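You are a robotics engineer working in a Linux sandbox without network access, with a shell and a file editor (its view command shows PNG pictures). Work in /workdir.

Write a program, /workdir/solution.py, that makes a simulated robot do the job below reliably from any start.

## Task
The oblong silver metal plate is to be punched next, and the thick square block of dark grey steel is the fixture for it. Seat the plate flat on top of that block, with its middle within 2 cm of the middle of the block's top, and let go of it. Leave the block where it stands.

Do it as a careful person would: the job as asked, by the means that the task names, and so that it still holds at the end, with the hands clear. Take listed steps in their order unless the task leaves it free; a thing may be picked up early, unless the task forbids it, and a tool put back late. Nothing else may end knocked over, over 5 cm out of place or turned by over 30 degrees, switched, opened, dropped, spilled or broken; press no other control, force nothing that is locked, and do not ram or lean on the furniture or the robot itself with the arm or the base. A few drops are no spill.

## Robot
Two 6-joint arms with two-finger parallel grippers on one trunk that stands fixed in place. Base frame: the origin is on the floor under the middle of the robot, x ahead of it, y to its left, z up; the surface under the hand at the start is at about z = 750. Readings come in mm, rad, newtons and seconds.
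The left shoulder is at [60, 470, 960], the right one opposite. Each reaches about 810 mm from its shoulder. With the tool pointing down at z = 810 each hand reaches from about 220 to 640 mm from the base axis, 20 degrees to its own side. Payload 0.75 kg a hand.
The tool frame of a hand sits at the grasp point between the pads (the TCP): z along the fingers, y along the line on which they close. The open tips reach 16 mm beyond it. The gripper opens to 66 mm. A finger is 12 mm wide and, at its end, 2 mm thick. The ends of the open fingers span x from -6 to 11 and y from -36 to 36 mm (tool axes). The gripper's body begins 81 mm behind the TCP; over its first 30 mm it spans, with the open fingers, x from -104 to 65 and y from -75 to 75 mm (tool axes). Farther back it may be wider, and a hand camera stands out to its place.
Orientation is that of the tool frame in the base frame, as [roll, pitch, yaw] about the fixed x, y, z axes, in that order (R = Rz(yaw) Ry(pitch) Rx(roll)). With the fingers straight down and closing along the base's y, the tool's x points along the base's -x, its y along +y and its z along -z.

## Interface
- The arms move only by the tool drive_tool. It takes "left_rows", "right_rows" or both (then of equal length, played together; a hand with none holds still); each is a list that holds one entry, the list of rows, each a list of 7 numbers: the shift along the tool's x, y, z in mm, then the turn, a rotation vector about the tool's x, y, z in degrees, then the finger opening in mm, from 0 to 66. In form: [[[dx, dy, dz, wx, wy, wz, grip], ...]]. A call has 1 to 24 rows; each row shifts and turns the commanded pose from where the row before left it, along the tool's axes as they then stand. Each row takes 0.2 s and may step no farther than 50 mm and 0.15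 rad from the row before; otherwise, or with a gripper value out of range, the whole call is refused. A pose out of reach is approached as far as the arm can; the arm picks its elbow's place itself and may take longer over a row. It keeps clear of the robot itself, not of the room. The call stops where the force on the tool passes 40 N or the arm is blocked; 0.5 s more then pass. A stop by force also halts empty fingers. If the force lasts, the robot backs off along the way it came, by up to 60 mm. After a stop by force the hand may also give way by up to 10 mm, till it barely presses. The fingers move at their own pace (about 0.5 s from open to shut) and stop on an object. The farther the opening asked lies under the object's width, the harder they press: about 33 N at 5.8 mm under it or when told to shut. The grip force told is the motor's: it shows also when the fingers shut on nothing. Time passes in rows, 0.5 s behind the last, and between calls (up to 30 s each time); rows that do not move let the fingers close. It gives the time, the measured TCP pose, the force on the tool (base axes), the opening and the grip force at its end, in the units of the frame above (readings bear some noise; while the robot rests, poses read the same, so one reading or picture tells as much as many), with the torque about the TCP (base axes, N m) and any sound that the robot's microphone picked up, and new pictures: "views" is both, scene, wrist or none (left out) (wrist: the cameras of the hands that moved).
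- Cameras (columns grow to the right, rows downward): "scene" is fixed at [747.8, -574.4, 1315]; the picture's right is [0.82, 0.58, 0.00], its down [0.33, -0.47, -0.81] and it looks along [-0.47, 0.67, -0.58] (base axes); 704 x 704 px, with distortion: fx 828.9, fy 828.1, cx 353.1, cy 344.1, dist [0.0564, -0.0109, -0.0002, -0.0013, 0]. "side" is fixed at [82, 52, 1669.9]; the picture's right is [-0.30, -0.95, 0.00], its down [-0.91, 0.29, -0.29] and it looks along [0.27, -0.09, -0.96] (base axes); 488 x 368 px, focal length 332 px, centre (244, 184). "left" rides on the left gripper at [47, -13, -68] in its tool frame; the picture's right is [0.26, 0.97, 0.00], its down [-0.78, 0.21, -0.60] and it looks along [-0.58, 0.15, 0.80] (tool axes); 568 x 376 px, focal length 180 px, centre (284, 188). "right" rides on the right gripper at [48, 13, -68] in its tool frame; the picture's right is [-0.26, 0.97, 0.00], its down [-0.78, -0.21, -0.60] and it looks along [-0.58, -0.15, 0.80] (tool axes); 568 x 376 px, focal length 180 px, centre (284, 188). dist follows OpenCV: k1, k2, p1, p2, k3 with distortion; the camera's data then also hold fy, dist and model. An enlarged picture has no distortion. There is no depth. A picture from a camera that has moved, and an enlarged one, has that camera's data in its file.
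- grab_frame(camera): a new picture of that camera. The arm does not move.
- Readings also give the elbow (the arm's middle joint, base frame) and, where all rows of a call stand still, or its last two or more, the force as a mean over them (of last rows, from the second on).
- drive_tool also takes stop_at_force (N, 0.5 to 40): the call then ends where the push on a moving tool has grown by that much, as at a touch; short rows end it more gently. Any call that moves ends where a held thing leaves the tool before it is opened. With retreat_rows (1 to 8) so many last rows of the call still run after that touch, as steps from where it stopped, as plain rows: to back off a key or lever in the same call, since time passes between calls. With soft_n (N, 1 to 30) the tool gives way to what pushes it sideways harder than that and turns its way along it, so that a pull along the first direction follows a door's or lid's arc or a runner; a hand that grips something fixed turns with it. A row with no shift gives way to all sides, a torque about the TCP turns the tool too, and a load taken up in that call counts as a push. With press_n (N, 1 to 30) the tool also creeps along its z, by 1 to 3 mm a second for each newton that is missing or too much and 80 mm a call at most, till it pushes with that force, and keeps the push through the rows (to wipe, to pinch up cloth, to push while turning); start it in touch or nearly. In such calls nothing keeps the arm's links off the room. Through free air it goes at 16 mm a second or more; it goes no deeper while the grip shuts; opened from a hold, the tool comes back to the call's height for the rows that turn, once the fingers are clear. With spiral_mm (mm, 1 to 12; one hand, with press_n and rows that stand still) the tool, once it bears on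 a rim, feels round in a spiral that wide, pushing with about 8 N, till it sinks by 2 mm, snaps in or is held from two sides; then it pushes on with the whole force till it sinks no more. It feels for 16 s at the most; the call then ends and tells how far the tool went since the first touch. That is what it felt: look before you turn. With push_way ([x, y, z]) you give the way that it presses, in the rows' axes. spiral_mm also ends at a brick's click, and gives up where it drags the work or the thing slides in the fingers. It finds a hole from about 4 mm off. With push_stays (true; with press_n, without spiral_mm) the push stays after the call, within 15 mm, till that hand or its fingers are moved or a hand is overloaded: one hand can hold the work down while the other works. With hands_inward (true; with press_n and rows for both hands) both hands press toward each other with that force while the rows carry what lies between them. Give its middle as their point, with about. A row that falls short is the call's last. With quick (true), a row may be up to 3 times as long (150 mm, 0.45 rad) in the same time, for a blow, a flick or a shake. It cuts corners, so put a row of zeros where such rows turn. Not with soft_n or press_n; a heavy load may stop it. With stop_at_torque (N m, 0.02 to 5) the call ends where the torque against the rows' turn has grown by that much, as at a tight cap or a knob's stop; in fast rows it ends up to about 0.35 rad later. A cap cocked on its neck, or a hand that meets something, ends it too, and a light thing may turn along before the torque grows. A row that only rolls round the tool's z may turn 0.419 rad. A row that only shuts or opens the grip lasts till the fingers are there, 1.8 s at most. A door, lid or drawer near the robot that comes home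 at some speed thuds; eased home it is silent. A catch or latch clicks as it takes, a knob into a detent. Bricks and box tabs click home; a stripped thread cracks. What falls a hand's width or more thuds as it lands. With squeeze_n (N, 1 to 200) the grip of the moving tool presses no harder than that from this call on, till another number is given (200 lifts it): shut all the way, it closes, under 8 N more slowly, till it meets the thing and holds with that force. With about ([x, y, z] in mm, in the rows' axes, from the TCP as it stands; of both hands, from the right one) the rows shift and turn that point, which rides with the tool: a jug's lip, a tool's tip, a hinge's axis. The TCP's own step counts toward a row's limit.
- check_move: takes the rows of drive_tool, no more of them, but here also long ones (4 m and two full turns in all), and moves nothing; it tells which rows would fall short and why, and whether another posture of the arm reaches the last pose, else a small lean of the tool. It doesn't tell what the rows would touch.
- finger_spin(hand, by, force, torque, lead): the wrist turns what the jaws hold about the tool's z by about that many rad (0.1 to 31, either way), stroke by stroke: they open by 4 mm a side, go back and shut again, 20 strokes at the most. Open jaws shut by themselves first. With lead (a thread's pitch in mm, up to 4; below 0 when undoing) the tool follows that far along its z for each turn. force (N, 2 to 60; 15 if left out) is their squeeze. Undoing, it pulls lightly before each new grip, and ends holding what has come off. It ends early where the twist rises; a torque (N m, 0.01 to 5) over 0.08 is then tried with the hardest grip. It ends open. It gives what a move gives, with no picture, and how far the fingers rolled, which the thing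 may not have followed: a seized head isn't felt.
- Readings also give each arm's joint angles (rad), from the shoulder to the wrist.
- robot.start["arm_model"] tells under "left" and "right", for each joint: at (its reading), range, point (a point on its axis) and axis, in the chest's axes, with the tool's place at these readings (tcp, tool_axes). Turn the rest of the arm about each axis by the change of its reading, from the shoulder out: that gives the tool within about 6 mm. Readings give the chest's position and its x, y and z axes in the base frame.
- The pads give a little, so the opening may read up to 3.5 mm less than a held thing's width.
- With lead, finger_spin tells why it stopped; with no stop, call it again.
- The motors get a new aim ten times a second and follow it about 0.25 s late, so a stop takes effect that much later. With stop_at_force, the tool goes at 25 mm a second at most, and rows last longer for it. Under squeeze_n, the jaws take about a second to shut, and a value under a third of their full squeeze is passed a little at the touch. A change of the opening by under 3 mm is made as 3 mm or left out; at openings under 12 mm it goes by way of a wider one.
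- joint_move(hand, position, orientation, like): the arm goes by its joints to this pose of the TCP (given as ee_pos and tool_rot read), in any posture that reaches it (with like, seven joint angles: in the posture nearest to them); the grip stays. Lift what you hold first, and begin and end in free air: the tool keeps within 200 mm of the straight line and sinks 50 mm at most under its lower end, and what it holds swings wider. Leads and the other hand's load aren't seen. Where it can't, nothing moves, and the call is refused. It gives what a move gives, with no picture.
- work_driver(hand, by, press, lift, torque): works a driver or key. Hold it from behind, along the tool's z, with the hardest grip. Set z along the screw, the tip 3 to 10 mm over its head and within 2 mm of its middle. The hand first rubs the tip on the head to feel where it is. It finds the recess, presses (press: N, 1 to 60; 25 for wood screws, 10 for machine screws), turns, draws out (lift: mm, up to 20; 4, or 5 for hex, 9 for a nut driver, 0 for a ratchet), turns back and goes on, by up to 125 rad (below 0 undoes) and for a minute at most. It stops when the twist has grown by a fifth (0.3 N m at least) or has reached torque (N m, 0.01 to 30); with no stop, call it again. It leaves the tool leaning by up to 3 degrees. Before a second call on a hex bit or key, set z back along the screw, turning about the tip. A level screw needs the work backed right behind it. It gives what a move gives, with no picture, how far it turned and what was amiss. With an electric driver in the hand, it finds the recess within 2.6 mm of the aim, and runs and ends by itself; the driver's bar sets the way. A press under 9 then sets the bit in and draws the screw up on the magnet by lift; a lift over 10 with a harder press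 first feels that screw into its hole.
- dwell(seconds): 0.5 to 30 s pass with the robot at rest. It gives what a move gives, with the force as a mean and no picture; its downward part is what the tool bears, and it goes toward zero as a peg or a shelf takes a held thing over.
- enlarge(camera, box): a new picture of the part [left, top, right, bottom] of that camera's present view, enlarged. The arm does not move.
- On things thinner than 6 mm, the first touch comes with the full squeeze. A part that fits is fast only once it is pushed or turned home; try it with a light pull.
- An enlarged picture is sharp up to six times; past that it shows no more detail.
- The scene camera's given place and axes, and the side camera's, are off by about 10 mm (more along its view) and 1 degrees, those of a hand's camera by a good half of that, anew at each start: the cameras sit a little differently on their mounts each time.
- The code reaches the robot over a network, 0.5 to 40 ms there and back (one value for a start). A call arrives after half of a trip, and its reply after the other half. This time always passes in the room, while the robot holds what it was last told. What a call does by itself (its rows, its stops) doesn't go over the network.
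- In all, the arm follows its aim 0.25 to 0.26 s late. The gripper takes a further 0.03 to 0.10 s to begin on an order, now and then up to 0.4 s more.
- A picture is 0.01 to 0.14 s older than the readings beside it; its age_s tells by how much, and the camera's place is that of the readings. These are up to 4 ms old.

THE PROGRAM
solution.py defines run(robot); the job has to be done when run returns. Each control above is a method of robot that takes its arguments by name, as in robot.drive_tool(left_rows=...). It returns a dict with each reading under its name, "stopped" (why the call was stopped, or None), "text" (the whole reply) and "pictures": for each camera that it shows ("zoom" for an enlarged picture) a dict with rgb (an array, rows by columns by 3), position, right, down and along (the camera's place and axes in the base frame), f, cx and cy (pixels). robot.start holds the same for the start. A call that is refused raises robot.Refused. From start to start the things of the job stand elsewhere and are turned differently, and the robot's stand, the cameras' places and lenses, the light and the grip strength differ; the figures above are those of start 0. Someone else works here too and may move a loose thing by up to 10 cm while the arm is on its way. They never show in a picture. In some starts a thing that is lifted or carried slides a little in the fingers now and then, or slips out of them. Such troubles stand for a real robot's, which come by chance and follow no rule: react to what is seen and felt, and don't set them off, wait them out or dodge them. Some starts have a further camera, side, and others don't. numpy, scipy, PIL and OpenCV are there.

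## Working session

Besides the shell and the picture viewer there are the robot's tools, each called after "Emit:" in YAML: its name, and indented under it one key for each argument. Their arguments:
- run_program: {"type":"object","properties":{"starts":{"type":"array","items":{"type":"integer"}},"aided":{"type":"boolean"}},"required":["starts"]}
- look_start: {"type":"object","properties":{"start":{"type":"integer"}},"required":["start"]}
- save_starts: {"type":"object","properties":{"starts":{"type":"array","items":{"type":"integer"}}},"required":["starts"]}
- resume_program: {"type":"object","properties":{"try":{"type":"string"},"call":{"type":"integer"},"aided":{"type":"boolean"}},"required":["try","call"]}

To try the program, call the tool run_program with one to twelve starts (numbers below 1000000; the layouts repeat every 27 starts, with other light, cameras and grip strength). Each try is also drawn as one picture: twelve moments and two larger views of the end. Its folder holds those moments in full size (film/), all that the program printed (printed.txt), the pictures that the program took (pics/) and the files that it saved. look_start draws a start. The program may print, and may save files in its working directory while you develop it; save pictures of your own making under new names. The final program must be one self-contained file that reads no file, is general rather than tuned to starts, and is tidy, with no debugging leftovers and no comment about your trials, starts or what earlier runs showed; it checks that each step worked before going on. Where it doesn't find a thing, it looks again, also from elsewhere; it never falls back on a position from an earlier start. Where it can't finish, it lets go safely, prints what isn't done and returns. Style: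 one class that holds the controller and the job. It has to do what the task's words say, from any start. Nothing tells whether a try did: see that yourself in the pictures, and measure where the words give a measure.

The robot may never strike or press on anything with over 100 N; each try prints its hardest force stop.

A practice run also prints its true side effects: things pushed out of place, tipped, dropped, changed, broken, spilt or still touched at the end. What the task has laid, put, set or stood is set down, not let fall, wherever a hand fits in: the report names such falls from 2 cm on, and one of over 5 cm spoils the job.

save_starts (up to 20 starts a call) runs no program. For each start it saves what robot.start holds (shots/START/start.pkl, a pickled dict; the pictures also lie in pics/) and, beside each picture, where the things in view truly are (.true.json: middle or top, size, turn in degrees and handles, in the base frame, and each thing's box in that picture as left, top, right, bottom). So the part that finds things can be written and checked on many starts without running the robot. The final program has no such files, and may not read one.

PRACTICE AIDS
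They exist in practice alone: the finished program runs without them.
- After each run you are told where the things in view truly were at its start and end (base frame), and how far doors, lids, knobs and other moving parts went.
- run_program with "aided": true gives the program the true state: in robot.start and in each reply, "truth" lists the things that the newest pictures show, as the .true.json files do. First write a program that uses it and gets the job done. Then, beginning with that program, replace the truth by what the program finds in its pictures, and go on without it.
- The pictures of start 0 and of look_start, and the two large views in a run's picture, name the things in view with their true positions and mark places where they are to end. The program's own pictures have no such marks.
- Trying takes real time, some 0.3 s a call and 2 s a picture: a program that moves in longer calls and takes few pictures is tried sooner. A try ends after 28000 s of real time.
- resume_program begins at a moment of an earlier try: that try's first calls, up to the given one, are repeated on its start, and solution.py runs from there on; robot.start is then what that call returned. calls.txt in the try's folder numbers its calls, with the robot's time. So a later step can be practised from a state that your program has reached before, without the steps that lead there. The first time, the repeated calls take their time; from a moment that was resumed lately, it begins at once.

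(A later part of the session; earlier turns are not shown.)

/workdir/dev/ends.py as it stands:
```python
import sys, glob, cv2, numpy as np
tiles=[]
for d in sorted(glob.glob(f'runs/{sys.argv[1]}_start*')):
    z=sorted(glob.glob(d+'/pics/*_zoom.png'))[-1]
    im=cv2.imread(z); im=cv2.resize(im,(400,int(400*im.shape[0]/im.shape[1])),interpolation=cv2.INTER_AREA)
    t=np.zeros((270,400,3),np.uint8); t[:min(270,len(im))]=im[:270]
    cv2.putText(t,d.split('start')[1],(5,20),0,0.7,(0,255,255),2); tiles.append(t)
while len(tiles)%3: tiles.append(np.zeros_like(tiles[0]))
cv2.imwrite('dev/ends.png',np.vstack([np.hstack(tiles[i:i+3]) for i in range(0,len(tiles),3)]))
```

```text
truly, at the end (base frame, mm): oblong blank backup plate middle [269.0, 124.0, 770.0], turned -176.0 degrees; punching block seat top [268.0, 124.0, 767.0], turned 4.0 degrees; white charging plug middle [511.0, -485.0, 754.0], turned 90.0 degrees; chip card reader middle [500.0, -566.0, 771.0], turned 180.0 degrees; automatic centre punch middle [533.0, 545.0, 758.0], turned 180.0 degrees; rubber stamp middle [460.0, -680.0, 790.0], turned -90.0 degrees; laminated guide board middle [507.0, 280.0, 752.0], turned 180.0 degrees; round power plug middle [509.0, -285.0, 755.0], turned 90.0 degrees; white charging lead middle [622.0, -440.0, 753.0]; teal chip card middle [620.0, -580.0, 753.0], turned 180.0 degrees; blue card tray middle [620.0, -580.0, 756.0], turned 180.0 degrees; microfibre cloth middle [316.0, 719.0, 753.0], its own corners [[145.0, 883.0, 753.0], [154.0, 559.0, 754.0], [477.0, 562.0, 754.0], [468.0, 885.0, 755.0]], 100% lying open; round power lead middle [622.0, -331.0, 753.0]; spray bottle trigger middle [210.0, -788.0, 975.0], turned to -0.0 degrees (shut 0.0, open 20.0); grey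 node computer middle [637.0, 292.0, 772.0], turned 178.0 degrees; black touchscreen wallet middle [516.0, -187.0, 756.0], turned -169.0 degrees
truly, parts that move: ink pad lid turns from 0 (shut) to 180 (open) degrees: 180 at the start, 180 to 180 on the way, 180 at the end; wallet on key slides from 0 (shut) to 1 (open) mm: -0 at the start, -0 to -0 on the way, -0 at the end; cased miner fan turns from 0 (shut) to 360 (open) degrees: 0 at the start, 0 to 0 on the way, 0 at the end; wallet ok key slides from 0 (shut) to 1 (open) mm: -0 at the start, -0 to -0 on the way, -0 at the end; wallet down key slides from 0 (shut) to 1 (open) mm: -0 at the start, -0 to -0 on the way, -0 at the end; wallet f key slides from 0 (shut) to 1 (open) mm: -0 at the start, -0 to -0 on the way, -0 at the end; wallet delete key slides from 0 (shut) to 1 (open) mm: -0 at the start, -0 to -0 on the way, -0 at the end; wallet up key slides from 0 (shut) to 1 (open) mm: -0 at the start, -0 to -0 on the way, -0 at the end
Setback: the arm was stopped: stopped in row 1 (right hand): the held thing left the tool; the commanded pose is now the measured one.
Setback: the arm was stopped: stopped in row 7 (right hand): the held thing left the tool; the commanded pose is now the measured one.
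The plate is seated in the block.

start 140: the program ran to its end; ended at 126 s after 133 calls; force stops 0; side effects: none; picture: runs/058_start140/film.png
truly, at the start (base frame, mm): oblong blank backup plate middle [633.0, -148.0, 753.0], turned 143.0 degrees; punching block seat top [309.0, 83.0, 767.0], turned 70.0 degrees; spray bottle trigger middle [260.0, -838.0, 975.0], turned to -0.0 degrees (shut 0.0, open 20.0); spray bottle middle [260.0, -875.0, 885.0], turned -90.0 degrees; steel punching block middle [309.0, 83.0, 760.0], turned -20.0 degrees; sponge middle [390.0, -875.0, 766.0]; rubber stamp middle [510.0, -730.0, 790.0], turned -90.0 degrees; ink pad middle [513.0, -865.0, 759.0], turned -90.0 degrees; chip card reader middle [550.0, -616.0, 771.0], turned -180.0 degrees; red display wedge middle [494.0, -85.0, 759.0], turned -180.0 degrees; ink pad lid middle [587.0, -865.0, 753.0], turned to 180.0 degrees (shut 0.0, open 180.0); white charging plug middle [561.0, -535.0, 754.0], turned 90.0 degrees; laminated guide board middle [557.0, 230.0, 752.0], turned 180.0 degrees; voucher card middle [665.0, -760.0, 751.0], turned -180.0 degrees
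truly, at the end (base frame, mm): oblong blank backup plate middle [313.0, 85.0, 770.0], turned 160.0 degrees; punching block seat top [313.0, 85.0, 767.0], turned 70.0 degrees; white charging plug middle [561.0, -535.0, 754.0], turned 90.0 degrees; chip card reader middle [550.0, -616.0, 771.0], turned -180.0 degrees; automatic centre punch middle [583.0, 495.0, 758.0], turned 180.0 degrees; round power plug middle [560.0, -335.0, 755.0], turned 90.0 degrees; microfibre cloth middle [366.0, 669.0, 753.0], its own corners [[195.0, 833.0, 753.0], [204.0, 509.0, 754.0], [527.0, 512.0, 754.0], [518.0, 835.0, 755.0]], 100% lying open; rubber stamp middle [510.0, -730.0, 790.0], turned -90.0 degrees; white charging lead middle [672.0, -489.0, 753.0]; spare washer middle [659.0, 534.0, 754.0], turned -95.0 degrees; round power lead middle [672.0, -381.0, 753.0]; spare washer middle [659.0, 566.0, 754.0], turned -146.0 degrees; black touchscreen wallet middle [566.0, -237.0, 756.0], turned -169.0 degrees; laminated guide board middle [557.0, 230.0, 752.0], turned 180.0 degrees; grey plate tray middle [690.0, 435.0, 757.0], turned 180.0 degrees; spare washer middle [690.0, 534.0, 754.0], turned -112.0 degrees
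truly, parts that move: spray bottle trigger turns from 0 (shut) to 20 (open) degrees: -0 at the start, -0 to -0 on the way, -0 at the end; ink pad lid turns from 0 (shut) to 180 (open) degrees: 180 at the start, 180 to 180 on the way, 180 at the end; wallet on key slides from 0 (shut) to 1 (open) mm: -0 at the start, -0 to -0 on the way, -0 at the end; wallet ok key slides from 0 (shut) to 1 (open) mm: -0 at the start, -0 to -0 on the way, -0 at the end; wallet down key slides from 0 (shut) to 1 (open) mm: -0 at the start, -0 to -0 on the way, -0 at the end; wallet f key slides from 0 (shut) to 1 (open) mm: -0 at the start, -0 to -0 on the way, -0 at the end; wallet delete key slides from 0 (shut) to 1 (open) mm: -0 at the start, -0 to -0 on the way, -0 at the end; wallet up key slides from 0 (shut) to 1 (open) mm: -0 at the start, -0 to -0 on the way, -0 at the end
The plate is seated in the block.

start 141: the program ran to its end; ended at 126 s after 128 calls; force stops 0; side effects: none; picture: runs/058_start141/film.png
truly, at the start (base frame, mm): oblong blank backup plate middle [583.0, -98.0, 753.0], turned 143.0 degrees; punching block seat top [290.0, 101.0, 767.0], turned 174.0 degrees; steel punching block middle [290.0, 101.0, 760.0], turned 84.0 degrees; laminated guide board middle [507.0, 280.0, 752.0], turned 180.0 degrees; touchscreen wallet side button middle [481.0, -157.0, 757.0], slid to -0.0 (shut 0.0, open 0.0); black touchscreen wallet middle [516.0, -187.0, 756.0], turned -169.0 degrees; orange opening pick middle [527.0, -154.0, 751.0], turned 176.0 degrees; red display wedge middle [444.0, -35.0, 759.0], turned 180.0 degrees; round power plug middle [509.0, -285.0, 755.0], turned 90.0 degrees; clear usb dongle middle [558.0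, -127.0, 755.0], turned 68.0 degrees; grey node computer middle [637.0, 292.0, 772.0], turned 178.0 degrees; handwritten note card middle [595.0, -179.0, 751.0], turned -176.0 degrees; cased miner reset button middle [606.0, 0.0, 778.0], slid to -0.0 (shut 0.0, open 1.0); cased miner page button middle [623.0, 5.0, 778.0], slid to -0.0 (shut 0.0, open 1.0); cased miner middle [640.0, 38.0, 772.0], turned -165.0 degrees; cased miner fan middle [661.0, 44.0, 784.0], turned to 0.0 degrees (shut 0.0, open 360.0)
truly, at the end (base frame, mm): oblong blank backup plate middle [291.0, 103.0, 770.0], turned 174.0 degrees; punching block seat top [291.0, 103.0, 767.0], turned 174.0 degrees; white charging plug middle [511.0, -485.0, 754.0], turned 90.0 degrees; chip card reader middle [500.0, -566.0, 771.0], turned 180.0 degrees; automatic centre punch middle [533.0, 545.0, 758.0], turned 180.0 degrees; rubber stamp middle [460.0, -680.0, 790.0], turned -90.0 degrees; round power plug middle [509.0, -285.0, 755.0], turned 90.0 degrees; white charging lead middle [622.0, -440.0, 753.0]; laminated guide board middle [507.0, 280.0, 752.0], turned 180.0 degrees; teal chip card middle [620.0, -580.0, 753.0], turned 180.0 degrees; blue card tray middle [620.0, -580.0, 756.0], turned 180.0 degrees; grey plate tray middle [640.0, 485.0, 757.0], turned 180.0 degrees; round power lead middle [622.0, -331.0, 753.0]; spare washer middle [609.0, 616.0, 754.0], turned -146.0 degrees; microfibre cloth middle [316.0, 719.0, 753.0], its own corners [[145.0, 883.0, 753.0], [154.0, 559.0, 754.0], [477.0, 562.0, 754.0], [468.0, 885.0, 755.0]], 100% lying open; yellow washer tray middle [640.0, 600.0, 757.0], turned 180.0 degrees
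truly, parts that move: touchscreen wallet side button slides from 0 (shut) to 0 (open) mm: -0 at the start, -0 to -0 on the way, -0 at the end; cased miner reset button slides from 0 (shut) to 1 (open) mm: -0 at the start, -0 to -0 on the way, -0 at the end; cased miner page button slides from 0 (shut) to 1 (open) mm: -0 at the start, -0 to -0 on the way, -0 at the end; cased miner fan turns from 0 (shut) to 360 (open) degrees: 0 at the start, 0 to 0 on the way, 0 at the end; signer select button slides from 0 (shut) to 0 (open) mm: -0 at the start, -0 to -0 on the way, -0 at the end; wallet on key slides from 0 (shut) to 1 (open) mm: -0 at the start, -0 to -0 on the way, -0 at the end; wallet ok key slides from 0 (shut) to 1 (open) mm: -0 at the start, -0 to -0 on the way, -0 at the end; wallet f key slides from 0 (shut) to 1 (open) mm: -0 at the start, -0 to -0 on the way, -0 at the end
Setback: the arm was stopped: stopped in row 11 (right hand): the held thing left the tool; the commanded pose is now the measured one.
The plate is seated in the block.

start 142: the program ran to its end; ended at 205 s after 204 calls; force stops 0; side effects: none; picture: runs/058_start142/film.png
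truly, at the start (base frame, mm): oblong blank backup plate middle [583.0, -48.0, 753.0], turned 143.0 degrees; punching block seat top [339.0, 137.0, 767.0], turned 41.0 degrees; black touchscreen wallet middle [516.0, -137.0, 756.0], turned -169.0 degrees; round power plug middle [510.0, -235.0, 755.0], turned 90.0 degrees; orange opening pick middle [527.0, -104.0, 751.0], turned 176.0 degrees; steel punching block middle [339.0, 137.0, 760.0], turned -49.0 degrees; red display wedge middle [444.0, 15.0, 759.0], turned -180.0 degrees; clear usb dongle middle [558.0, -77.0, 755.0], turned 69.0 degrees; handwritten note card middle [595.0, -129.0, 751.0], turned -176.0 degrees; round power lead middle [622.0, -281.0, 753.0]; wallet ok key middle [670.0, -139.0, 766.0], slid to -0.0 (shut 0.0, open 1.0); wallet down key middle [670.0, -149.0, 766.0], slid to -0.0 (shut 0.0, open 1.0); wallet on key middle [669.0, -128.0, 766.0], slid to -0.0 (shut 0.0, open 1.0); wallet delete key middle [680.0, -139.0, 766.0], slid to -0.0 (shut 0.0, open 1.0); wallet up key middle [681.0, -149.0, 766.0], slid to -0.0 (shut 0.0, open 1.0); wallet f key middle [680.0, -128.0, 766.0], slid to -0.0 (shut 0.0, open 1.0)
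truly, at the end (base frame, mm): oblong blank backup plate middle [340.0, 137.0, 770.0], turned -139.0 degrees; punching block seat top [339.0, 137.0, 767.0], turned 41.0 degrees; chip card reader middle [500.0, -516.0, 771.0], turned -180.0 degrees; white charging plug middle [511.0, -435.0, 754.0], turned 90.0 degrees; rubber stamp middle [460.0, -630.0, 790.0], turned -90.0 degrees; laminated guide board middle [507.0, 330.0, 752.0], turned 180.0 degrees; spray bottle trigger middle [210.0, -738.0, 975.0], turned to -0.0 degrees (shut 0.0, open 20.0); teal chip card middle [620.0, -530.0, 753.0], turned 180.0 degrees; blue card tray middle [620.0, -530.0, 756.0], turned -180.0 degrees; white charging lead middle [622.0, -389.0, 753.0]; grey node computer middle [637.0, 343.0, 772.0], turned 178.0 degrees; round power plug middle [510.0, -235.0, 755.0], turned 90.0 degrees; voucher card middle [615.0, -660.0, 751.0], turned -180.0 degrees; ink pad middle [463.0, -765.0, 759.0], turned -90.0 degrees; round power lead middle [622.0, -281.0, 753.0]; sponge middle [340.0, -775.0, 766.0]
truly, parts that move: wallet ok key slides from 0 (shut) to 1 (open) mm: -0 at the start, -0 to -0 on the way, -0 at the end; wallet down key slides from 0 (shut) to 1 (open) mm: -0 at the start, -0 to -0 on the way, -0 at the end; wallet on key slides from 0 (shut) to 1 (open) mm: -0 at the start, -0 to -0 on the way, -0 at the end; wallet delete key slides from 0 (shut) to 1 (open) mm: -0 at the start, -0 to -0 on the way, -0 at the end; wallet up key slides from 0 (shut) to 1 (open) mm: -0 at the start, -0 to -0 on the way, -0 at the end; wallet f key slides from 0 (shut) to 1 (open) mm: -0 at the start, -0 to -0 on the way, -0 at the end; cased miner fan turns from 0 (shut) to 360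 (open) degrees: 0 at the start, 0 to 0 on the way, 0 at the end; touchscreen wallet side button slides from 0 (shut) to 0 (open) mm: -0 at the start, -0 to -0 on the way, -0 at the end
Setback: the arm was stopped: stopped in row 1 (right hand): the held thing left the tool; the commanded pose is now the measured one.
Setback: the plate is not seen where it was.
Setback: the arm was stopped: stopped in row 1 (left hand): the held thing left the tool; the commanded pose is now the measured one.
The plate is seated in the block.

start 143: the program ran to its end; ended at 149 s after 139 calls; force stops 0; side effects: none; picture: runs/058_start143/film.png
truly, at the start (base frame, mm): oblong blank backup plate middle [583.0, -48.0, 753.0], turned 143.0 degrees; punching block seat top [244.0, 152.0, 767.0], turned -117.0 degrees; spray bottle middle [210.0, -775.0, 885.0], turned -90.0 degrees; rubber stamp middle [460.0, -630.0, 790.0], turned -90.0 degrees; sponge middle [340.0, -775.0, 766.0]; ink pad middle [463.0, -765.0, 759.0], turned -90.0 degrees; steel punching block middle [244.0, 152.0, 760.0], turned 153.0 degrees; chip card reader middle [500.0, -516.0, 771.0], turned 180.0 degrees; ink pad lid middle [537.0, -765.0, 753.0], turned to 180.0 degrees (shut 0.0, open 180.0); red display wedge middle [444.0, 15.0, 759.0], turned 180.0 degrees; voucher card middle [615.0, -660.0, 751.0], turned 180.0 degrees; white charging plug middle [511.0, -435.0, 754.0], turned 90.0 degrees; laminated guide board middle [507.0, 330.0, 752.0], turned 180.0 degrees; teal chip card middle [620.0, -530.0, 753.0], turned 180.0 degrees; blue card tray middle [620.0, -530.0, 756.0], turned 180.0 degrees; cased miner middle [640.0, 88.0, 772.0], turned -165.0 degrees
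truly, at the end (base frame, mm): oblong blank backup plate middle [244.0, 152.0, 770.0], turned 63.0 degrees; punching block seat top [244.0, 152.0, 767.0], turned -117.0 degrees; chip card reader middle [500.0, -516.0, 771.0], turned 180.0 degrees; white charging plug middle [511.0, -435.0, 754.0], turned 90.0 degrees; rubber stamp middle [460.0, -630.0, 790.0], turned -90.0 degrees; laminated guide board middle [507.0, 330.0, 752.0], turned 180.0 degrees; spray bottle trigger middle [210.0, -738.0, 975.0], turned to -0.0 degrees (shut 0.0, open 20.0); teal chip card middle [620.0, -530.0, 753.0], turned 180.0 degrees; blue card tray middle [620.0, -530.0, 756.0], turned 180.0 degrees; white charging lead middle [622.0, -390.0, 753.0]; round power plug middle [509.0, -235.0, 755.0], turned 90.0 degrees; grey node computer middle [637.0, 342.0, 772.0], turned 178.0 degrees; round power lead middle [622.0, -281.0, 753.0]; voucher card middle [615.0, -660.0, 751.0], turned 180.0 degrees; ink pad middle [463.0, -765.0, 759.0], turned -90.0 degrees; sponge middle [340.0, -775.0, 766.0]
truly, parts that move: ink pad lid turns from 0 (shut) to 180 (open) degrees: 180 at the start, 180 to 180 on the way, 180 at the end; cased miner fan turns from 0 (shut) to 360 (open) degrees: 0 at the start, 0 to 0 on the way, 0 at the end; wallet on key slides from 0 (shut) to 1 (open) mm: -0 at the start, -0 to -0 on the way, -0 at the end; wallet ok key slides from 0 (shut) to 1 (open) mm: -0 at the start, -0 to -0 on the way, -0 at the end; wallet down key slides from 0 (shut) to 1 (open) mm: -0 at the start, -0 to -0 on the way, -0 at the end; wallet f key slides from 0 (shut) to 1 (open) mm: -0 at the start, -0 to -0 on the way, -0 at the end; wallet delete key slides from 0 (shut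) to 1 (open) mm: -0 at the start, -0 to -0 on the way, -0 at the end; wallet up key slides from 0 (shut) to 1 (open) mm: -0 at the start, -0 to -0 on the way, -0 at the end
The plate is seated in the block.

start 144: the program ran to its end; ended at 96 s after 100 calls; force stops 0; side effects: none; picture: runs/058_start144/film.png
truly, at the start (base frame, mm): oblong blank backup plate middle [583.0, -148.0, 753.0], turned 143.0 degrees; punching block seat top [352.0, 33.0, 767.0], turned 10.0 degrees; steel punching block middle [352.0, 33.0, 760.0], turned -80.0 degrees; touchscreen wallet side button middle [481.0, -207.0, 757.0], slid to -0.0 (shut 0.0, open 0.0); black touchscreen wallet middle [516.0, -237.0, 756.0], turned -169.0 degrees; red display wedge middle [444.0, -85.0, 759.0], turned 180.0 degrees; orange opening pick middle [527.0, -204.0, 751.0], turned 176.0 degrees; round power plug middle [509.0, -335.0, 755.0], turned 90.0 degrees; laminated guide board middle [507.0, 230.0, 752.0], turned 180.0 degrees; clear usb dongle middle [558.0, -177.0, 755.0], turned 68.0 degrees; handwritten note card middle [595.0, -229.0, 751.0], turned -176.0 degrees; cased miner reset button middle [606.0, -50.0, 778.0], slid to -0.0 (shut 0.0, open 1.0); cased miner page button middle [623.0, -45.0, 778.0], slid to -0.0 (shut 0.0, open 1.0); signer select button middle [659.0, -139.0, 769.0], slid to -0.0 (shut 0.0, open 0.0); wallet on key middle [669.0, -229.0, 766.0], slid to -0.0 (shut 0.0, open 1.0); wallet ok key middle [670.0, -239.0, 766.0], slid to -0.0 (shut 0.0, open 1.0)
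truly, at the end (base frame, mm): oblong blank backup plate middle [352.0, 34.0, 770.0], turned -169.0 degrees; punching block seat top [352.0, 34.0, 767.0], turned 11.0 degrees; white charging plug middle [511.0, -535.0, 754.0], turned 90.0 degrees; automatic centre punch middle [533.0, 495.0, 758.0], turned 180.0 degrees; chip card reader middle [500.0, -616.0, 771.0], turned 180.0 degrees; round power plug middle [509.0, -335.0, 755.0], turned 90.0 degrees; microfibre cloth middle [316.0, 669.0, 753.0], its own corners [[145.0, 833.0, 753.0], [154.0, 509.0, 754.0], [477.0, 512.0, 754.0], [468.0, 835.0, 755.0]], 100% lying open; spare washer middle [609.0, 534.0, 754.0], turned -95.0 degrees; white charging lead middle [622.0, -490.0, 753.0]; grey plate tray middle [640.0, 435.0, 757.0], turned 180.0 degrees; round power lead middle [622.0, -381.0, 753.0]; rubber stamp middle [460.0, -730.0, 790.0], turned -90.0 degrees; yellow washer tray middle [640.0, 550.0, 757.0], turned 180.0 degrees; black touchscreen wallet middle [516.0, -237.0, 756.0], turned -169.0 degrees; laminated guide board middle [507.0, 230.0, 752.0], turned 180.0 degrees; touchscreen wallet side button middle [481.0, -207.0, 757.0], slid to -0.0 (shut 0.0, open 0.0)
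truly, parts that move: touchscreen wallet side button slides from 0 (shut) to 0 (open) mm: -0 at the start, -0 to -0 on the way, -0 at the end; cased miner reset button slides from 0 (shut) to 1 (open) mm: -0 at the start, -0 to -0 on the way, -0 at the end; cased miner page button slides from 0 (shut) to 1 (open) mm: -0 at the start, -0 to -0 on the way, -0 at the end; signer select button slides from 0 (shut) to 0 (open) mm: -0 at the start, -0 to -0 on the way, -0 at the end; wallet on key slides from 0 (shut) to 1 (open) mm: -0 at the start, -0 to -0 on the way, -0 at the end; wallet ok key slides from 0 (shut) to 1 (open) mm: -0 at the start, -0 to -0 on the way, -0 at the end; cased miner fan turns from 0 (shut) to 360 (open) degrees: 0 at the start, 0 to 0 on the way, 0 at the end; wallet f key slides from 0 (shut) to 1 (open) mm: -0 at the start, -0 to -0 on the way, -0 at the end
The plate is seated in the block.

start 145: the program ran to its end; ended at 124 s after 130 calls; force stops 0; side effects: none; picture: runs/058_start145/film.png
truly, at the start (base frame, mm): oblong blank backup plate middle [633.0, -148.0, 753.0], turned 143.0 degrees; punching block seat top [357.0, -11.0, 767.0], turned 163.0 degrees; round power plug middle [559.0, -335.0, 755.0], turned 90.0 degrees; steel punching block middle [357.0, -11.0, 760.0], turned 73.0 degrees; black touchscreen wallet middle [566.0, -237.0, 756.0], turned -169.0 degrees; orange opening pick middle [577.0, -204.0, 751.0], turned 176.0 degrees; white charging plug middle [561.0, -535.0, 754.0], turned 90.0 degrees; round power lead middle [672.0, -381.0, 753.0]; handwritten note card middle [645.0, -229.0, 751.0], turned -176.0 degrees; clear usb dongle middle [608.0, -177.0, 755.0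], turned 68.0 degrees; red display wedge middle [494.0, -85.0, 759.0], turned 180.0 degrees; white charging lead middle [672.0, -490.0, 753.0]; chip card reader middle [550.0, -616.0, 771.0], turned 180.0 degrees; clear keypad wallet middle [734.0, -258.0, 759.0], turned -178.0 degrees; signer select button middle [709.0, -139.0, 769.0], slid to -0.0 (shut 0.0, open 0.0); plain washer middle [728.0, -188.0, 752.0], turned 180.0 degrees
truly, at the end (base frame, mm): oblong blank backup plate middle [358.0, -11.0, 770.0], turned 163.0 degrees; punching block seat top [357.0, -11.0, 767.0], turned 163.0 degrees; automatic centre punch middle [583.0, 495.0, 758.0], turned 180.0 degrees; white charging plug middle [561.0, -535.0, 754.0], turned 90.0 degrees; microfibre cloth middle [366.0, 669.0, 753.0], its own corners [[195.0, 833.0, 753.0], [204.0, 509.0, 754.0], [527.0, 512.0, 754.0], [518.0, 835.0, 755.0]], 100% lying open; chip card reader middle [550.0, -616.0, 771.0], turned 180.0 degrees; round power plug middle [559.0, -335.0, 755.0], turned 90.0 degrees; spare washer middle [659.0, 534.0, 754.0], turned -95.0 degrees; rubber stamp middle [510.0, -730.0, 790.0], turned -90.0 degrees; spare washer middle [659.0, 566.0, 754.0], turned -146.0 degrees; laminated guide board middle [557.0, 230.0, 752.0], turned 180.0 degrees; white charging lead middle [672.0, -490.0, 753.0]; black touchscreen wallet middle [566.0, -237.0, 756.0], turned -169.0 degrees; grey plate tray middle [690.0, 435.0, 757.0], turned 180.0 degrees; round power lead middle [672.0, -381.0, 753.0]; spare washer middle [690.0, 534.0, 754.0], turned -112.0 degrees
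truly, parts that move: signer select button slides from 0 (shut) to 0 (open) mm: -0 at the start, -0 to -0 on the way, -0 at the end; cased miner fan turns from 0 (shut) to 360 (open) degrees: 0 at the start, 0 to 0 on the way, 0 at the end; wallet on key slides from 0 (shut) to 1 (open) mm: -0 at the start, -0 to -0 on the way, -0 at the end; wallet ok key slides from 0 (shut) to 1 (open) mm: -0 at the start, -0 to -0 on the way, -0 at the end; wallet f key slides from 0 (shut) to 1 (open) mm: -0 at the start, -0 to -0 on the way, -0 at the end; wallet down key slides from 0 (shut) to 1 (open) mm: -0 at the start, -0 to -0 on the way, -0 at the end; wallet delete key slides from 0 (shut) to 1 (open) mm: -0 at the start, -0 to -0 on the way, -0 at the end; wallet e key slides from 0 (shut) to 1 (open) mm: -0 at the start, -0 to -0 on the way, -0 at the end
Setback: the plate is not seen where it was.
Setback: the arm was stopped: stopped in row 1 (right hand): the held thing left the tool; the commanded pose is now the measured one.
The plate is seated in the block.

start 146: the program ran to its end; ended at 97 s after 101 calls; force stops 0; side effects: none; picture: runs/058_start146/film.png
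truly, at the start (base frame, mm): oblong blank backup plate middle [583.0, -148.0, 753.0], turned 143.0 degrees; punching block seat top [267.0, 12.0, 767.0], turned -56.0 degrees; touchscreen wallet side button middle [481.0, -207.0, 757.0], slid to -0.0 (shut 0.0, open 0.0); black touchscreen wallet middle [516.0, -237.0, 756.0], turned -169.0 degrees; steel punching block middle [267.0, 12.0, 760.0], turned -146.0 degrees; orange opening pick middle [527.0, -204.0, 751.0], turned 176.0 degrees; red display wedge middle [444.0, -85.0, 759.0], turned -180.0 degrees; round power plug middle [510.0, -335.0, 755.0], turned 90.0 degrees; clear usb dongle middle [558.0, -177.0, 755.0], turned 69.0 degrees; handwritten note card middle [595.0, -229.0, 751.0], turned -176.0 degrees; laminated guide board middle [507.0, 230.0, 752.0], turned 180.0 degrees; wallet on key middle [669.0, -228.0, 766.0], slid to -0.0 (shut 0.0, open 1.0); wallet ok key middle [670.0, -239.0, 766.0], slid to -0.0 (shut 0.0, open 1.0); signer select button middle [659.0, -138.0, 769.0], slid to -0.0 (shut 0.0, open 0.0); wallet down key middle [670.0, -249.0, 766.0], slid to -0.0 (shut 0.0, open 1.0); wallet f key middle [680.0, -228.0, 766.0], slid to -0.0 (shut 0.0, open 1.0)
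truly, at the end (base frame, mm): oblong blank backup plate middle [266.0, 13.0, 770.0], turned -146.0 degrees; punching block seat top [267.0, 14.0, 767.0], turned -56.0 degrees; white charging plug middle [511.0, -535.0, 754.0], turned 90.0 degrees; automatic centre punch middle [533.0, 495.0, 758.0], turned 180.0 degrees; chip card reader middle [500.0, -616.0, 771.0], turned -180.0 degrees; round power plug middle [510.0, -335.0, 755.0], turned 90.0 degrees; microfibre cloth middle [316.0, 669.0, 753.0], its own corners [[145.0, 833.0, 753.0], [154.0, 509.0, 754.0], [477.0, 512.0, 754.0], [468.0, 835.0, 755.0]], 100% lying open; spare washer middle [609.0, 534.0, 754.0], turned -95.0 degrees; white charging lead middle [622.0, -489.0, 753.0]; round power lead middle [622.0, -381.0, 753.0]; rubber stamp middle [460.0, -730.0, 790.0], turned -90.0 degrees; grey plate tray middle [640.0, 435.0, 757.0], turned 180.0 degrees; spare washer middle [640.0, 534.0, 754.0], turned -112.0 degrees; black touchscreen wallet middle [516.0, -237.0, 756.0], turned -169.0 degrees; yellow washer tray middle [640.0, 550.0, 757.0], turned -180.0 degrees; spare washer middle [640.0, 566.0, 754.0], turned -163.0 degrees
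truly, parts that move: touchscreen wallet side button slides from 0 (shut) to 0 (open) mm: -0 at the start, -0 to -0 on the way, -0 at the end; wallet on key slides from 0 (shut) to 1 (open) mm: -0 at the start, -0 to -0 on the way, -0 at the end; wallet ok key slides from 0 (shut) to 1 (open) mm: -0 at the start, -0 to -0 on the way, -0 at the end; signer select button slides from 0 (shut) to 0 (open) mm: -0 at the start, -0 to -0 on the way, -0 at the end; wallet down key slides from 0 (shut) to 1 (open) mm: -0 at the start, -0 to -0 on the way, -0 at the end; wallet f key slides from 0 (shut) to 1 (open) mm: -0 at the start, -0 to -0 on the way, -0 at the end; wallet delete key slides from 0 (shut) to 1 (open) mm: -0 at the start, -0 to -0 on the way, -0 at the end; wallet up key slides from 0 (shut) to 1 (open) mm: -0 at the start, -0 to -0 on the way, -0 at the end
The plate is seated in the block.

start 147: the program ran to its end; ended at 89 s after 89 calls; force stops 0; side effects: none; picture: runs/058_start147/film.png
truly, at the start (base frame, mm): oblong blank backup plate middle [583.0, -198.0, 753.0], turned 143.0 degrees; punching block seat top [294.0, 79.0, 767.0], turned 60.0 degrees; steel punching block middle [294.0, 79.0, 760.0], turned -30.0 degrees; red display wedge middle [444.0, -135.0, 759.0], turned 180.0 degrees; black touchscreen wallet middle [516.0, -287.0, 756.0], turned -169.0 degrees; orange opening pick middle [527.0, -254.0, 751.0], turned 176.0 degrees; laminated guide board middle [507.0, 180.0, 752.0], turned 180.0 degrees; clear usb dongle middle [558.0, -227.0, 755.0], turned 68.0 degrees; round power plug middle [509.0, -385.0, 755.0], turned 90.0 degrees; handwritten note card middle [595.0, -279.0, 751.0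], turned -176.0 degrees; signer select button middle [659.0, -189.0, 769.0], slid to -0.0 (shut 0.0, open 0.0); grey node computer middle [637.0, 192.0, 772.0], turned 178.0 degrees; wallet on key middle [669.0, -279.0, 766.0], slid to -0.0 (shut 0.0, open 1.0); wallet ok key middle [670.0, -289.0, 766.0], slid to -0.0 (shut 0.0, open 1.0); cased miner middle [640.0, -62.0, 772.0], turned -165.0 degrees; wallet f key middle [680.0, -278.0, 766.0], slid to -0.0 (shut 0.0, open 1.0)
truly, at the end (base frame, mm): oblong blank backup plate middle [295.0, 81.0, 770.0], turned 150.0 degrees; punching block seat top [295.0, 81.0, 767.0], turned 60.0 degrees; centre punch tip middle [473.0, 445.0, 758.0], slid to -0.0 (shut 0.0, open 12.0); automatic centre punch middle [533.0, 445.0, 758.0], turned 180.0 degrees; round power plug middle [509.0, -385.0, 755.0], turned 90.0 degrees; microfibre cloth middle [316.0, 619.0, 753.0], its own corners [[145.0, 783.0, 753.0], [154.0, 459.0, 754.0], [477.0, 462.0, 754.0], [468.0, 785.0, 755.0]], 100% lying open; white charging plug middle [511.0, -585.0, 754.0], turned 90.0 degrees; spare washer middle [609.0, 484.0, 754.0], turned -95.0 degrees; spare washer middle [609.0, 516.0, 754.0], turned -146.0 degrees; chip card reader middle [500.0, -666.0, 771.0], turned 180.0 degrees; black touchscreen wallet middle [516.0, -287.0, 756.0], turned -169.0 degrees; round power lead middle [622.0, -431.0, 753.0]; white charging lead middle [622.0, -540.0, 753.0]; spare washer middle [640.0, 484.0, 754.0], turned -112.0 degrees; yellow washer tray middle [640.0, 500.0, 757.0], turned 180.0 degrees; spare washer middle [640.0, 516.0, 754.0], turned -163.0 degrees
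truly, parts that move: signer select button slides from 0 (shut) to 0 (open) mm: -0 at the start, -0 to -0 on the way, -0 at the end; wallet on key slides from 0 (shut) to 1 (open) mm: -0 at the start, -0 to -0 on the way, -0 at the end; wallet ok key slides from 0 (shut) to 1 (open) mm: -0 at the start, -0 to -0 on the way, -0 at the end; wallet f key slides from 0 (shut) to 1 (open) mm: -0 at the start, -0 to -0 on the way, -0 at the end; centre punch tip slides from 0 (shut) to 12 (open) mm: -0 at the start, -0 to -0 on the way, -0 at the end; wallet down key slides from 0 (shut) to 1 (open) mm: -0 at the start, -0 to -0 on the way, -0 at the end; wallet delete key slides from 0 (shut) to 1 (open) mm: -0 at the start, -0 to -0 on the way, -0 at the end; wallet e key slides from 0 (shut) to 1 (open) mm: -0 at the start, -0 to -0 on the way, -0 at the end
The plate is seated in the block.
```

```bash
cd /workdir; python3 dev/ends.py 058; grep -c "left the tool" runs/058_*/printed.txt
```

```text
runs/058_start136/printed.txt:0
runs/058_start137/printed.txt:0
runs/058_start138/printed.txt:0
runs/058_start139/printed.txt:2
runs/058_start140/printed.txt:0
runs/058_start141/printed.txt:1
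runs/058_start142/printed.txt:2
runs/058_start143/printed.txt:0
runs/058_start144/printed.txt:0
runs/058_start145/printed.txt:1
runs/058_start146/printed.txt:0
runs/058_start147/printed.txt:0
```

View /workdir/dev/ends.png

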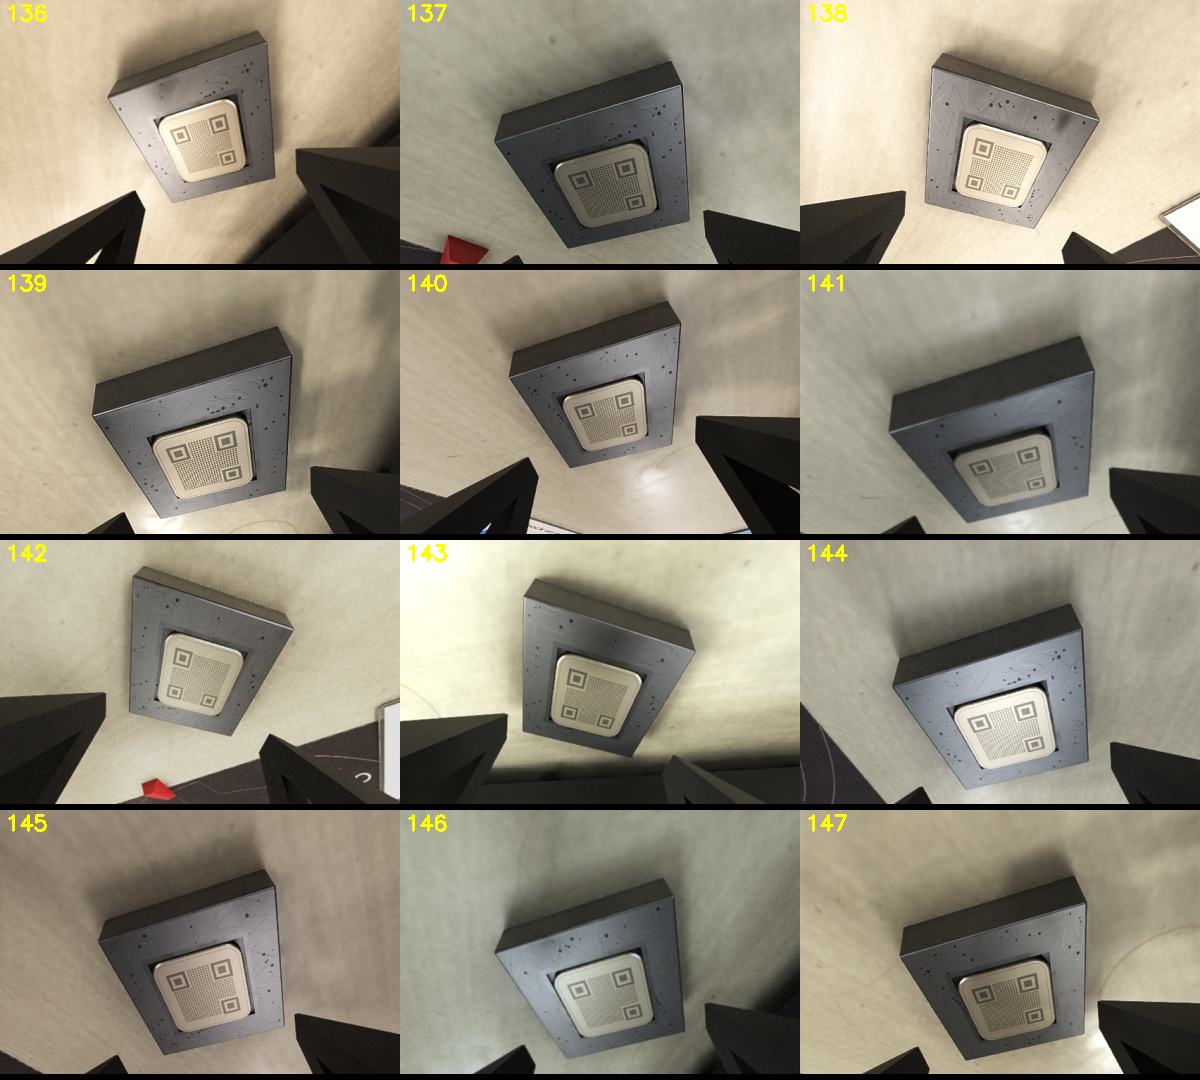

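View /workdir/runs/058_start142/film.png

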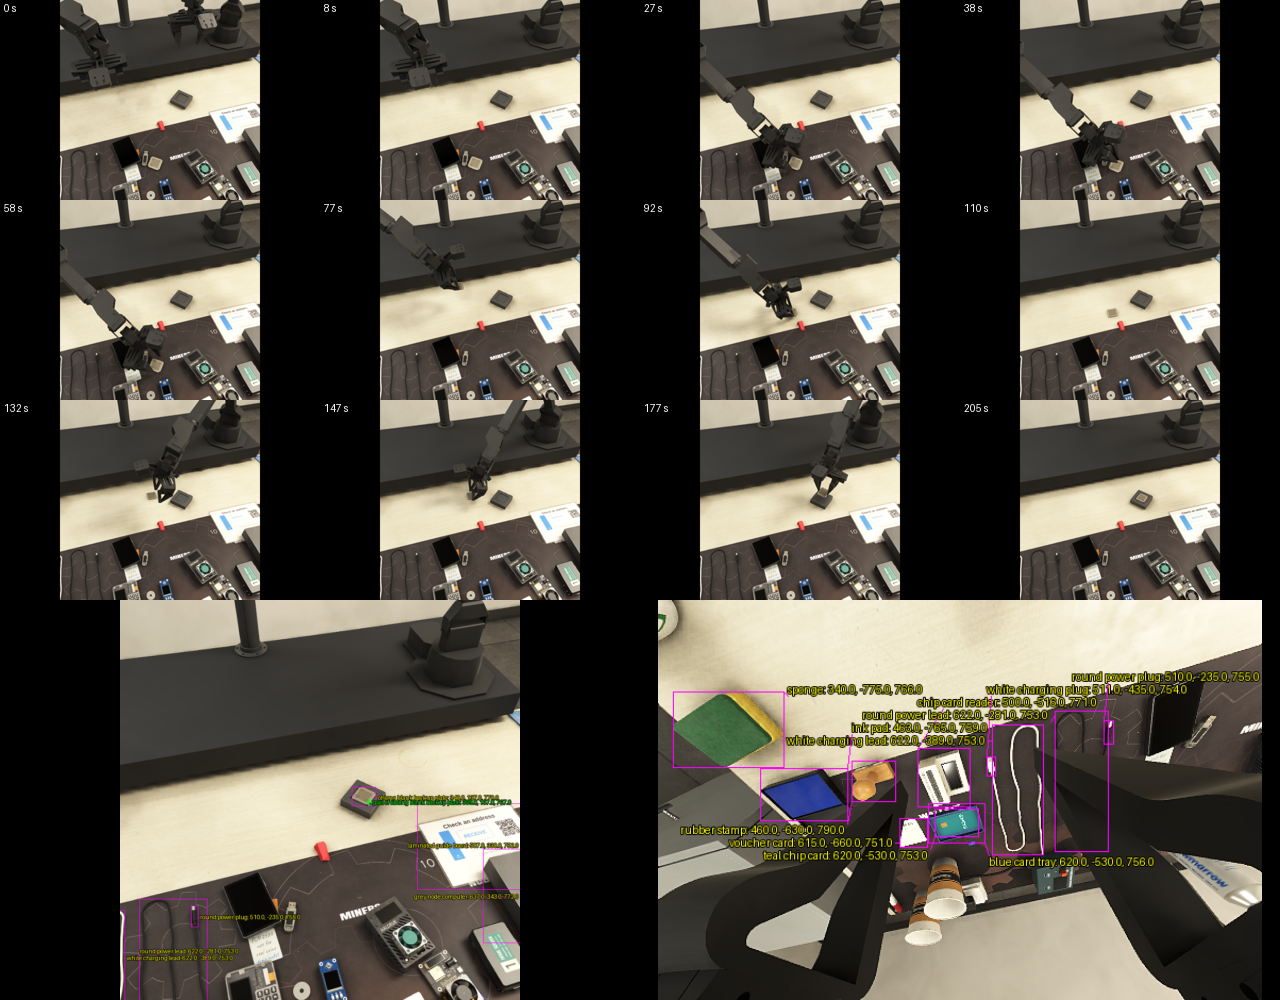

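Emit:
run_program:
  starts: [148,149,150,151,152,153,154,155,156,157,158,159]

```text
start 148: the program ran to its end; ended at 151 s after 153 calls; force stops 0; side effects: none; picture: runs/059_start148/film.png
truly, at the start (base frame, mm): oblong blank backup plate middle [583.0, -98.0, 753.0], turned 143.0 degrees; punching block seat top [344.0, 147.0, 767.0], turned 44.0 degrees; laminated guide board middle [507.0, 280.0, 752.0], turned 180.0 degrees; red display wedge middle [444.0, -35.0, 759.0], turned 180.0 degrees; black touchscreen wallet middle [516.0, -187.0, 756.0], turned -169.0 degrees; orange opening pick middle [527.0, -154.0, 751.0], turned 176.0 degrees; steel punching block middle [344.0, 147.0, 760.0], turned -46.0 degrees; grey node computer middle [637.0, 292.0, 772.0], turned 178.0 degrees; clear usb dongle middle [558.0, -127.0, 755.0], turned 68.0 degrees; round power plug middle [509.0, -285.0, 755.0], turned 90.0 degrees; handwritten note card middle [595.0, -179.0, 751.0], turned -176.0 degrees; black computer lid middle [718.0, 180.0, 774.0], turned -180.0 degrees; centre punch tip middle [473.0, 545.0, 758.0], slid to -0.0 (shut 0.0, open 12.0); black mini computer middle [718.0, 180.0, 762.0], turned -180.0 degrees; signer select button middle [659.0, -89.0, 769.0], slid to -0.0 (shut 0.0, open 0.0); wallet on key middle [669.0, -179.0, 766.0], slid to -0.0 (shut 0.0, open 1.0)
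truly, at the end (base frame, mm): oblong blank backup plate middle [345.0, 146.0, 770.0], turned -136.0 degrees; punching block seat top [345.0, 146.0, 767.0], turned 44.0 degrees; white charging plug middle [511.0, -485.0, 754.0], turned 90.0 degrees; chip card reader middle [500.0, -566.0, 771.0], turned 180.0 degrees; rubber stamp middle [460.0, -680.0, 790.0], turned -90.0 degrees; round power plug middle [509.0, -285.0, 755.0], turned 90.0 degrees; white charging lead middle [622.0, -440.0, 753.0]; laminated guide board middle [507.0, 280.0, 752.0], turned 180.0 degrees; teal chip card middle [620.0, -580.0, 753.0], turned 180.0 degrees; blue card tray middle [620.0, -580.0, 756.0], turned 180.0 degrees; grey plate tray middle [640.0, 485.0, 757.0], turned 180.0 degrees; spare washer middle [609.0, 584.0, 754.0], turned -95.0 degrees; round power lead middle [622.0, -331.0, 753.0]; spare washer middle [609.0, 616.0, 754.0], turned -146.0 degrees; spare washer middle [640.0, 584.0, 754.0], turned -112.0 degrees; yellow washer tray middle [640.0, 600.0, 757.0], turned 180.0 degrees
truly, parts that move: centre punch tip slides from 0 (shut) to 12 (open) mm: -0 at the start, -0 to -0 on the way, -0 at the end; signer select button slides from 0 (shut) to 0 (open) mm: -0 at the start, -0 to -0 on the way, -0 at the end; wallet on key slides from 0 (shut) to 1 (open) mm: -0 at the start, -0 to -0 on the way, -0 at the end; wallet ok key slides from 0 (shut) to 1 (open) mm: -0 at the start, -0 to -0 on the way, -0 at the end; cased miner fan turns from 0 (shut) to 360 (open) degrees: 0 at the start, 0 to 0 on the way, 0 at the end; wallet down key slides from 0 (shut) to 1 (open) mm: -0 at the start, -0 to -0 on the way, -0 at the end; wallet f key slides from 0 (shut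) to 1 (open) mm: -0 at the start, -0 to -0 on the way, -0 at the end; wallet delete key slides from 0 (shut) to 1 (open) mm: -0 at the start, -0 to -0 on the way, -0 at the end
The plate is seated in the block.

start 149: the program ran to its end; ended at 97 s after 100 calls; force stops 0; side effects: none; picture: runs/059_start149/film.png
truly, at the start (base frame, mm): oblong blank backup plate middle [633.0, -148.0, 753.0], turned 143.0 degrees; punching block seat top [273.0, -3.0, 767.0], turned -43.0 degrees; touchscreen wallet side button middle [531.0, -207.0, 757.0], slid to -0.0 (shut 0.0, open 0.0); round power plug middle [559.0, -335.0, 755.0], turned 90.0 degrees; black touchscreen wallet middle [566.0, -237.0, 756.0], turned -169.0 degrees; steel punching block middle [273.0, -3.0, 760.0], turned -133.0 degrees; orange opening pick middle [577.0, -204.0, 751.0], turned 176.0 degrees; clear usb dongle middle [608.0, -177.0, 755.0], turned 68.0 degrees; red display wedge middle [494.0, -85.0, 759.0], turned 180.0 degrees; handwritten note card middle [645.0, -229.0, 751.0], turned -176.0 degrees; round power lead middle [672.0, -381.0, 753.0]; laminated guide board middle [557.0, 230.0, 752.0], turned 180.0 degrees; wallet down key middle [720.0, -250.0, 766.0], slid to -0.0 (shut 0.0, open 1.0); wallet ok key middle [720.0, -239.0, 766.0], slid to -0.0 (shut 0.0, open 1.0); wallet on key middle [719.0, -229.0, 766.0], slid to -0.0 (shut 0.0, open 1.0); wallet up key middle [731.0, -249.0, 766.0], slid to -0.0 (shut 0.0, open 1.0)
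truly, at the end (base frame, mm): oblong blank backup plate middle [273.0, -2.0, 770.0], turned -133.0 degrees; punching block seat top [273.0, -2.0, 767.0], turned -43.0 degrees; white charging plug middle [561.0, -535.0, 754.0], turned 90.0 degrees; chip card reader middle [550.0, -616.0, 771.0], turned 180.0 degrees; microfibre cloth middle [366.0, 669.0, 753.0], its own corners [[195.0, 833.0, 753.0], [204.0, 509.0, 754.0], [527.0, 512.0, 754.0], [518.0, 835.0, 755.0]], 100% lying open; round power plug middle [559.0, -335.0, 755.0], turned 90.0 degrees; rubber stamp middle [510.0, -730.0, 790.0], turned -90.0 degrees; white charging lead middle [672.0, -490.0, 753.0]; round power lead middle [672.0, -381.0, 753.0]; black touchscreen wallet middle [566.0, -237.0, 756.0], turned -169.0 degrees; touchscreen wallet side button middle [531.0, -207.0, 757.0], slid to -0.0 (shut 0.0, open 0.0); laminated guide board middle [557.0, 230.0, 752.0], turned 180.0 degrees; grey plate tray middle [690.0, 435.0, 757.0], turned 180.0 degrees; teal chip card middle [670.0, -630.0, 753.0], turned 180.0 degrees; blue card tray middle [670.0, -630.0, 756.0], turned 180.0 degrees; yellow washer tray middle [690.0, 550.0, 757.0], turned 180.0 degrees
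truly, parts that move: touchscreen wallet side button slides from 0 (shut) to 0 (open) mm: -0 at the start, -0 to -0 on the way, -0 at the end; wallet down key slides from 0 (shut) to 1 (open) mm: -0 at the start, -0 to -0 on the way, -0 at the end; wallet ok key slides from 0 (shut) to 1 (open) mm: -0 at the start, -0 to -0 on the way, -0 at the end; wallet on key slides from 0 (shut) to 1 (open) mm: -0 at the start, -0 to -0 on the way, -0 at the end; wallet up key slides from 0 (shut) to 1 (open) mm: -0 at the start, -0 to -0 on the way, -0 at the end; wallet f key slides from 0 (shut) to 1 (open) mm: -0 at the start, -0 to -0 on the way, -0 at the end; wallet delete key slides from 0 (shut) to 1 (open) mm: -0 at the start, -0 to -0 on the way, -0 at the end; wallet e key slides from 0 (shut) to 1 (open) mm: -0 at the start, -0 to -0 on the way, -0 at the end
The plate is seated in the block.

start 150: the program ran to its end; ended at 101 s after 107 calls; force stops 0; side effects: none; picture: runs/059_start150/film.png
truly, at the start (base frame, mm): oblong blank backup plate middle [583.0, -98.0, 753.0], turned 143.0 degrees; punching block seat top [242.0, 86.0, 767.0], turned 37.0 degrees; steel punching block middle [242.0, 86.0, 760.0], turned -53.0 degrees; laminated guide board middle [507.0, 280.0, 752.0], turned 180.0 degrees; red display wedge middle [444.0, -35.0, 759.0], turned 180.0 degrees; touchscreen wallet side button middle [481.0, -157.0, 757.0], slid to -0.0 (shut 0.0, open 0.0); black touchscreen wallet middle [516.0, -187.0, 756.0], turned -169.0 degrees; orange opening pick middle [527.0, -154.0, 751.0], turned 176.0 degrees; grey node computer middle [637.0, 292.0, 772.0], turned 178.0 degrees; clear usb dongle middle [558.0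, -127.0, 755.0], turned 68.0 degrees; cased miner middle [640.0, 38.0, 772.0], turned -165.0 degrees; cased miner fan middle [661.0, 44.0, 784.0], turned to 0.0 degrees (shut 0.0, open 360.0); handwritten note card middle [595.0, -179.0, 751.0], turned -176.0 degrees; black computer lid middle [718.0, 180.0, 774.0], turned -180.0 degrees; black mini computer middle [718.0, 180.0, 762.0], turned -180.0 degrees; bare miner board middle [736.0, 87.0, 769.0], turned -167.0 degrees
truly, at the end (base frame, mm): oblong blank backup plate middle [242.0, 88.0, 770.0], turned -143.0 degrees; punching block seat top [242.0, 87.0, 767.0], turned 37.0 degrees; white charging plug middle [511.0, -485.0, 754.0], turned 90.0 degrees; centre punch tip middle [473.0, 545.0, 758.0], slid to -0.0 (shut 0.0, open 12.0); chip card reader middle [500.0, -566.0, 771.0], turned 180.0 degrees; automatic centre punch middle [533.0, 545.0, 758.0], turned 180.0 degrees; rubber stamp middle [460.0, -680.0, 790.0], turned -90.0 degrees; round power plug middle [509.0, -285.0, 755.0], turned 90.0 degrees; white charging lead middle [622.0, -440.0, 753.0]; laminated guide board middle [507.0, 280.0, 752.0], turned 180.0 degrees; teal chip card middle [620.0, -580.0, 753.0], turned 180.0 degrees; blue card tray middle [620.0, -580.0, 756.0], turned 180.0 degrees; spare washer middle [609.0, 584.0, 754.0], turned -95.0 degrees; grey plate tray middle [640.0, 485.0, 757.0], turned 180.0 degrees; spare washer middle [609.0, 616.0, 754.0], turned -146.0 degrees; microfibre cloth middle [316.0, 719.0, 753.0], its own corners [[145.0, 883.0, 753.0], [154.0, 559.0, 754.0], [477.0, 562.0, 754.0], [468.0, 885.0, 755.0]], 100% lying open
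truly, parts that move: touchscreen wallet side button slides from 0 (shut) to 0 (open) mm: -0 at the start, -0 to -0 on the way, -0 at the end; cased miner fan turns from 0 (shut) to 360 (open) degrees: 0 at the start, 0 to 0 on the way, 0 at the end; cased miner reset button slides from 0 (shut) to 1 (open) mm: -0 at the start, -0 to -0 on the way, -0 at the end; centre punch tip slides from 0 (shut) to 12 (open) mm: -0 at the start, -0 to -0 on the way, -0 at the end; wallet on key slides from 0 (shut) to 1 (open) mm: -0 at the start, -0 to -0 on the way, -0 at the end; wallet ok key slides from 0 (shut) to 1 (open) mm: -0 at the start, -0 to -0 on the way, -0 at the end; wallet f key slides from 0 (shut) to 1 (open) mm: -0 at the start, -0 to -0 on the way, -0 at the end; wallet down key slides from 0 (shut) to 1 (open) mm: -0 at the start, -0 to -0 on the way, -0 at the end
The plate is seated in the block.

start 151: the program ran to its end; ended at 112 s after 123 calls; force stops 0; side effects: none; picture: runs/059_start151/film.png
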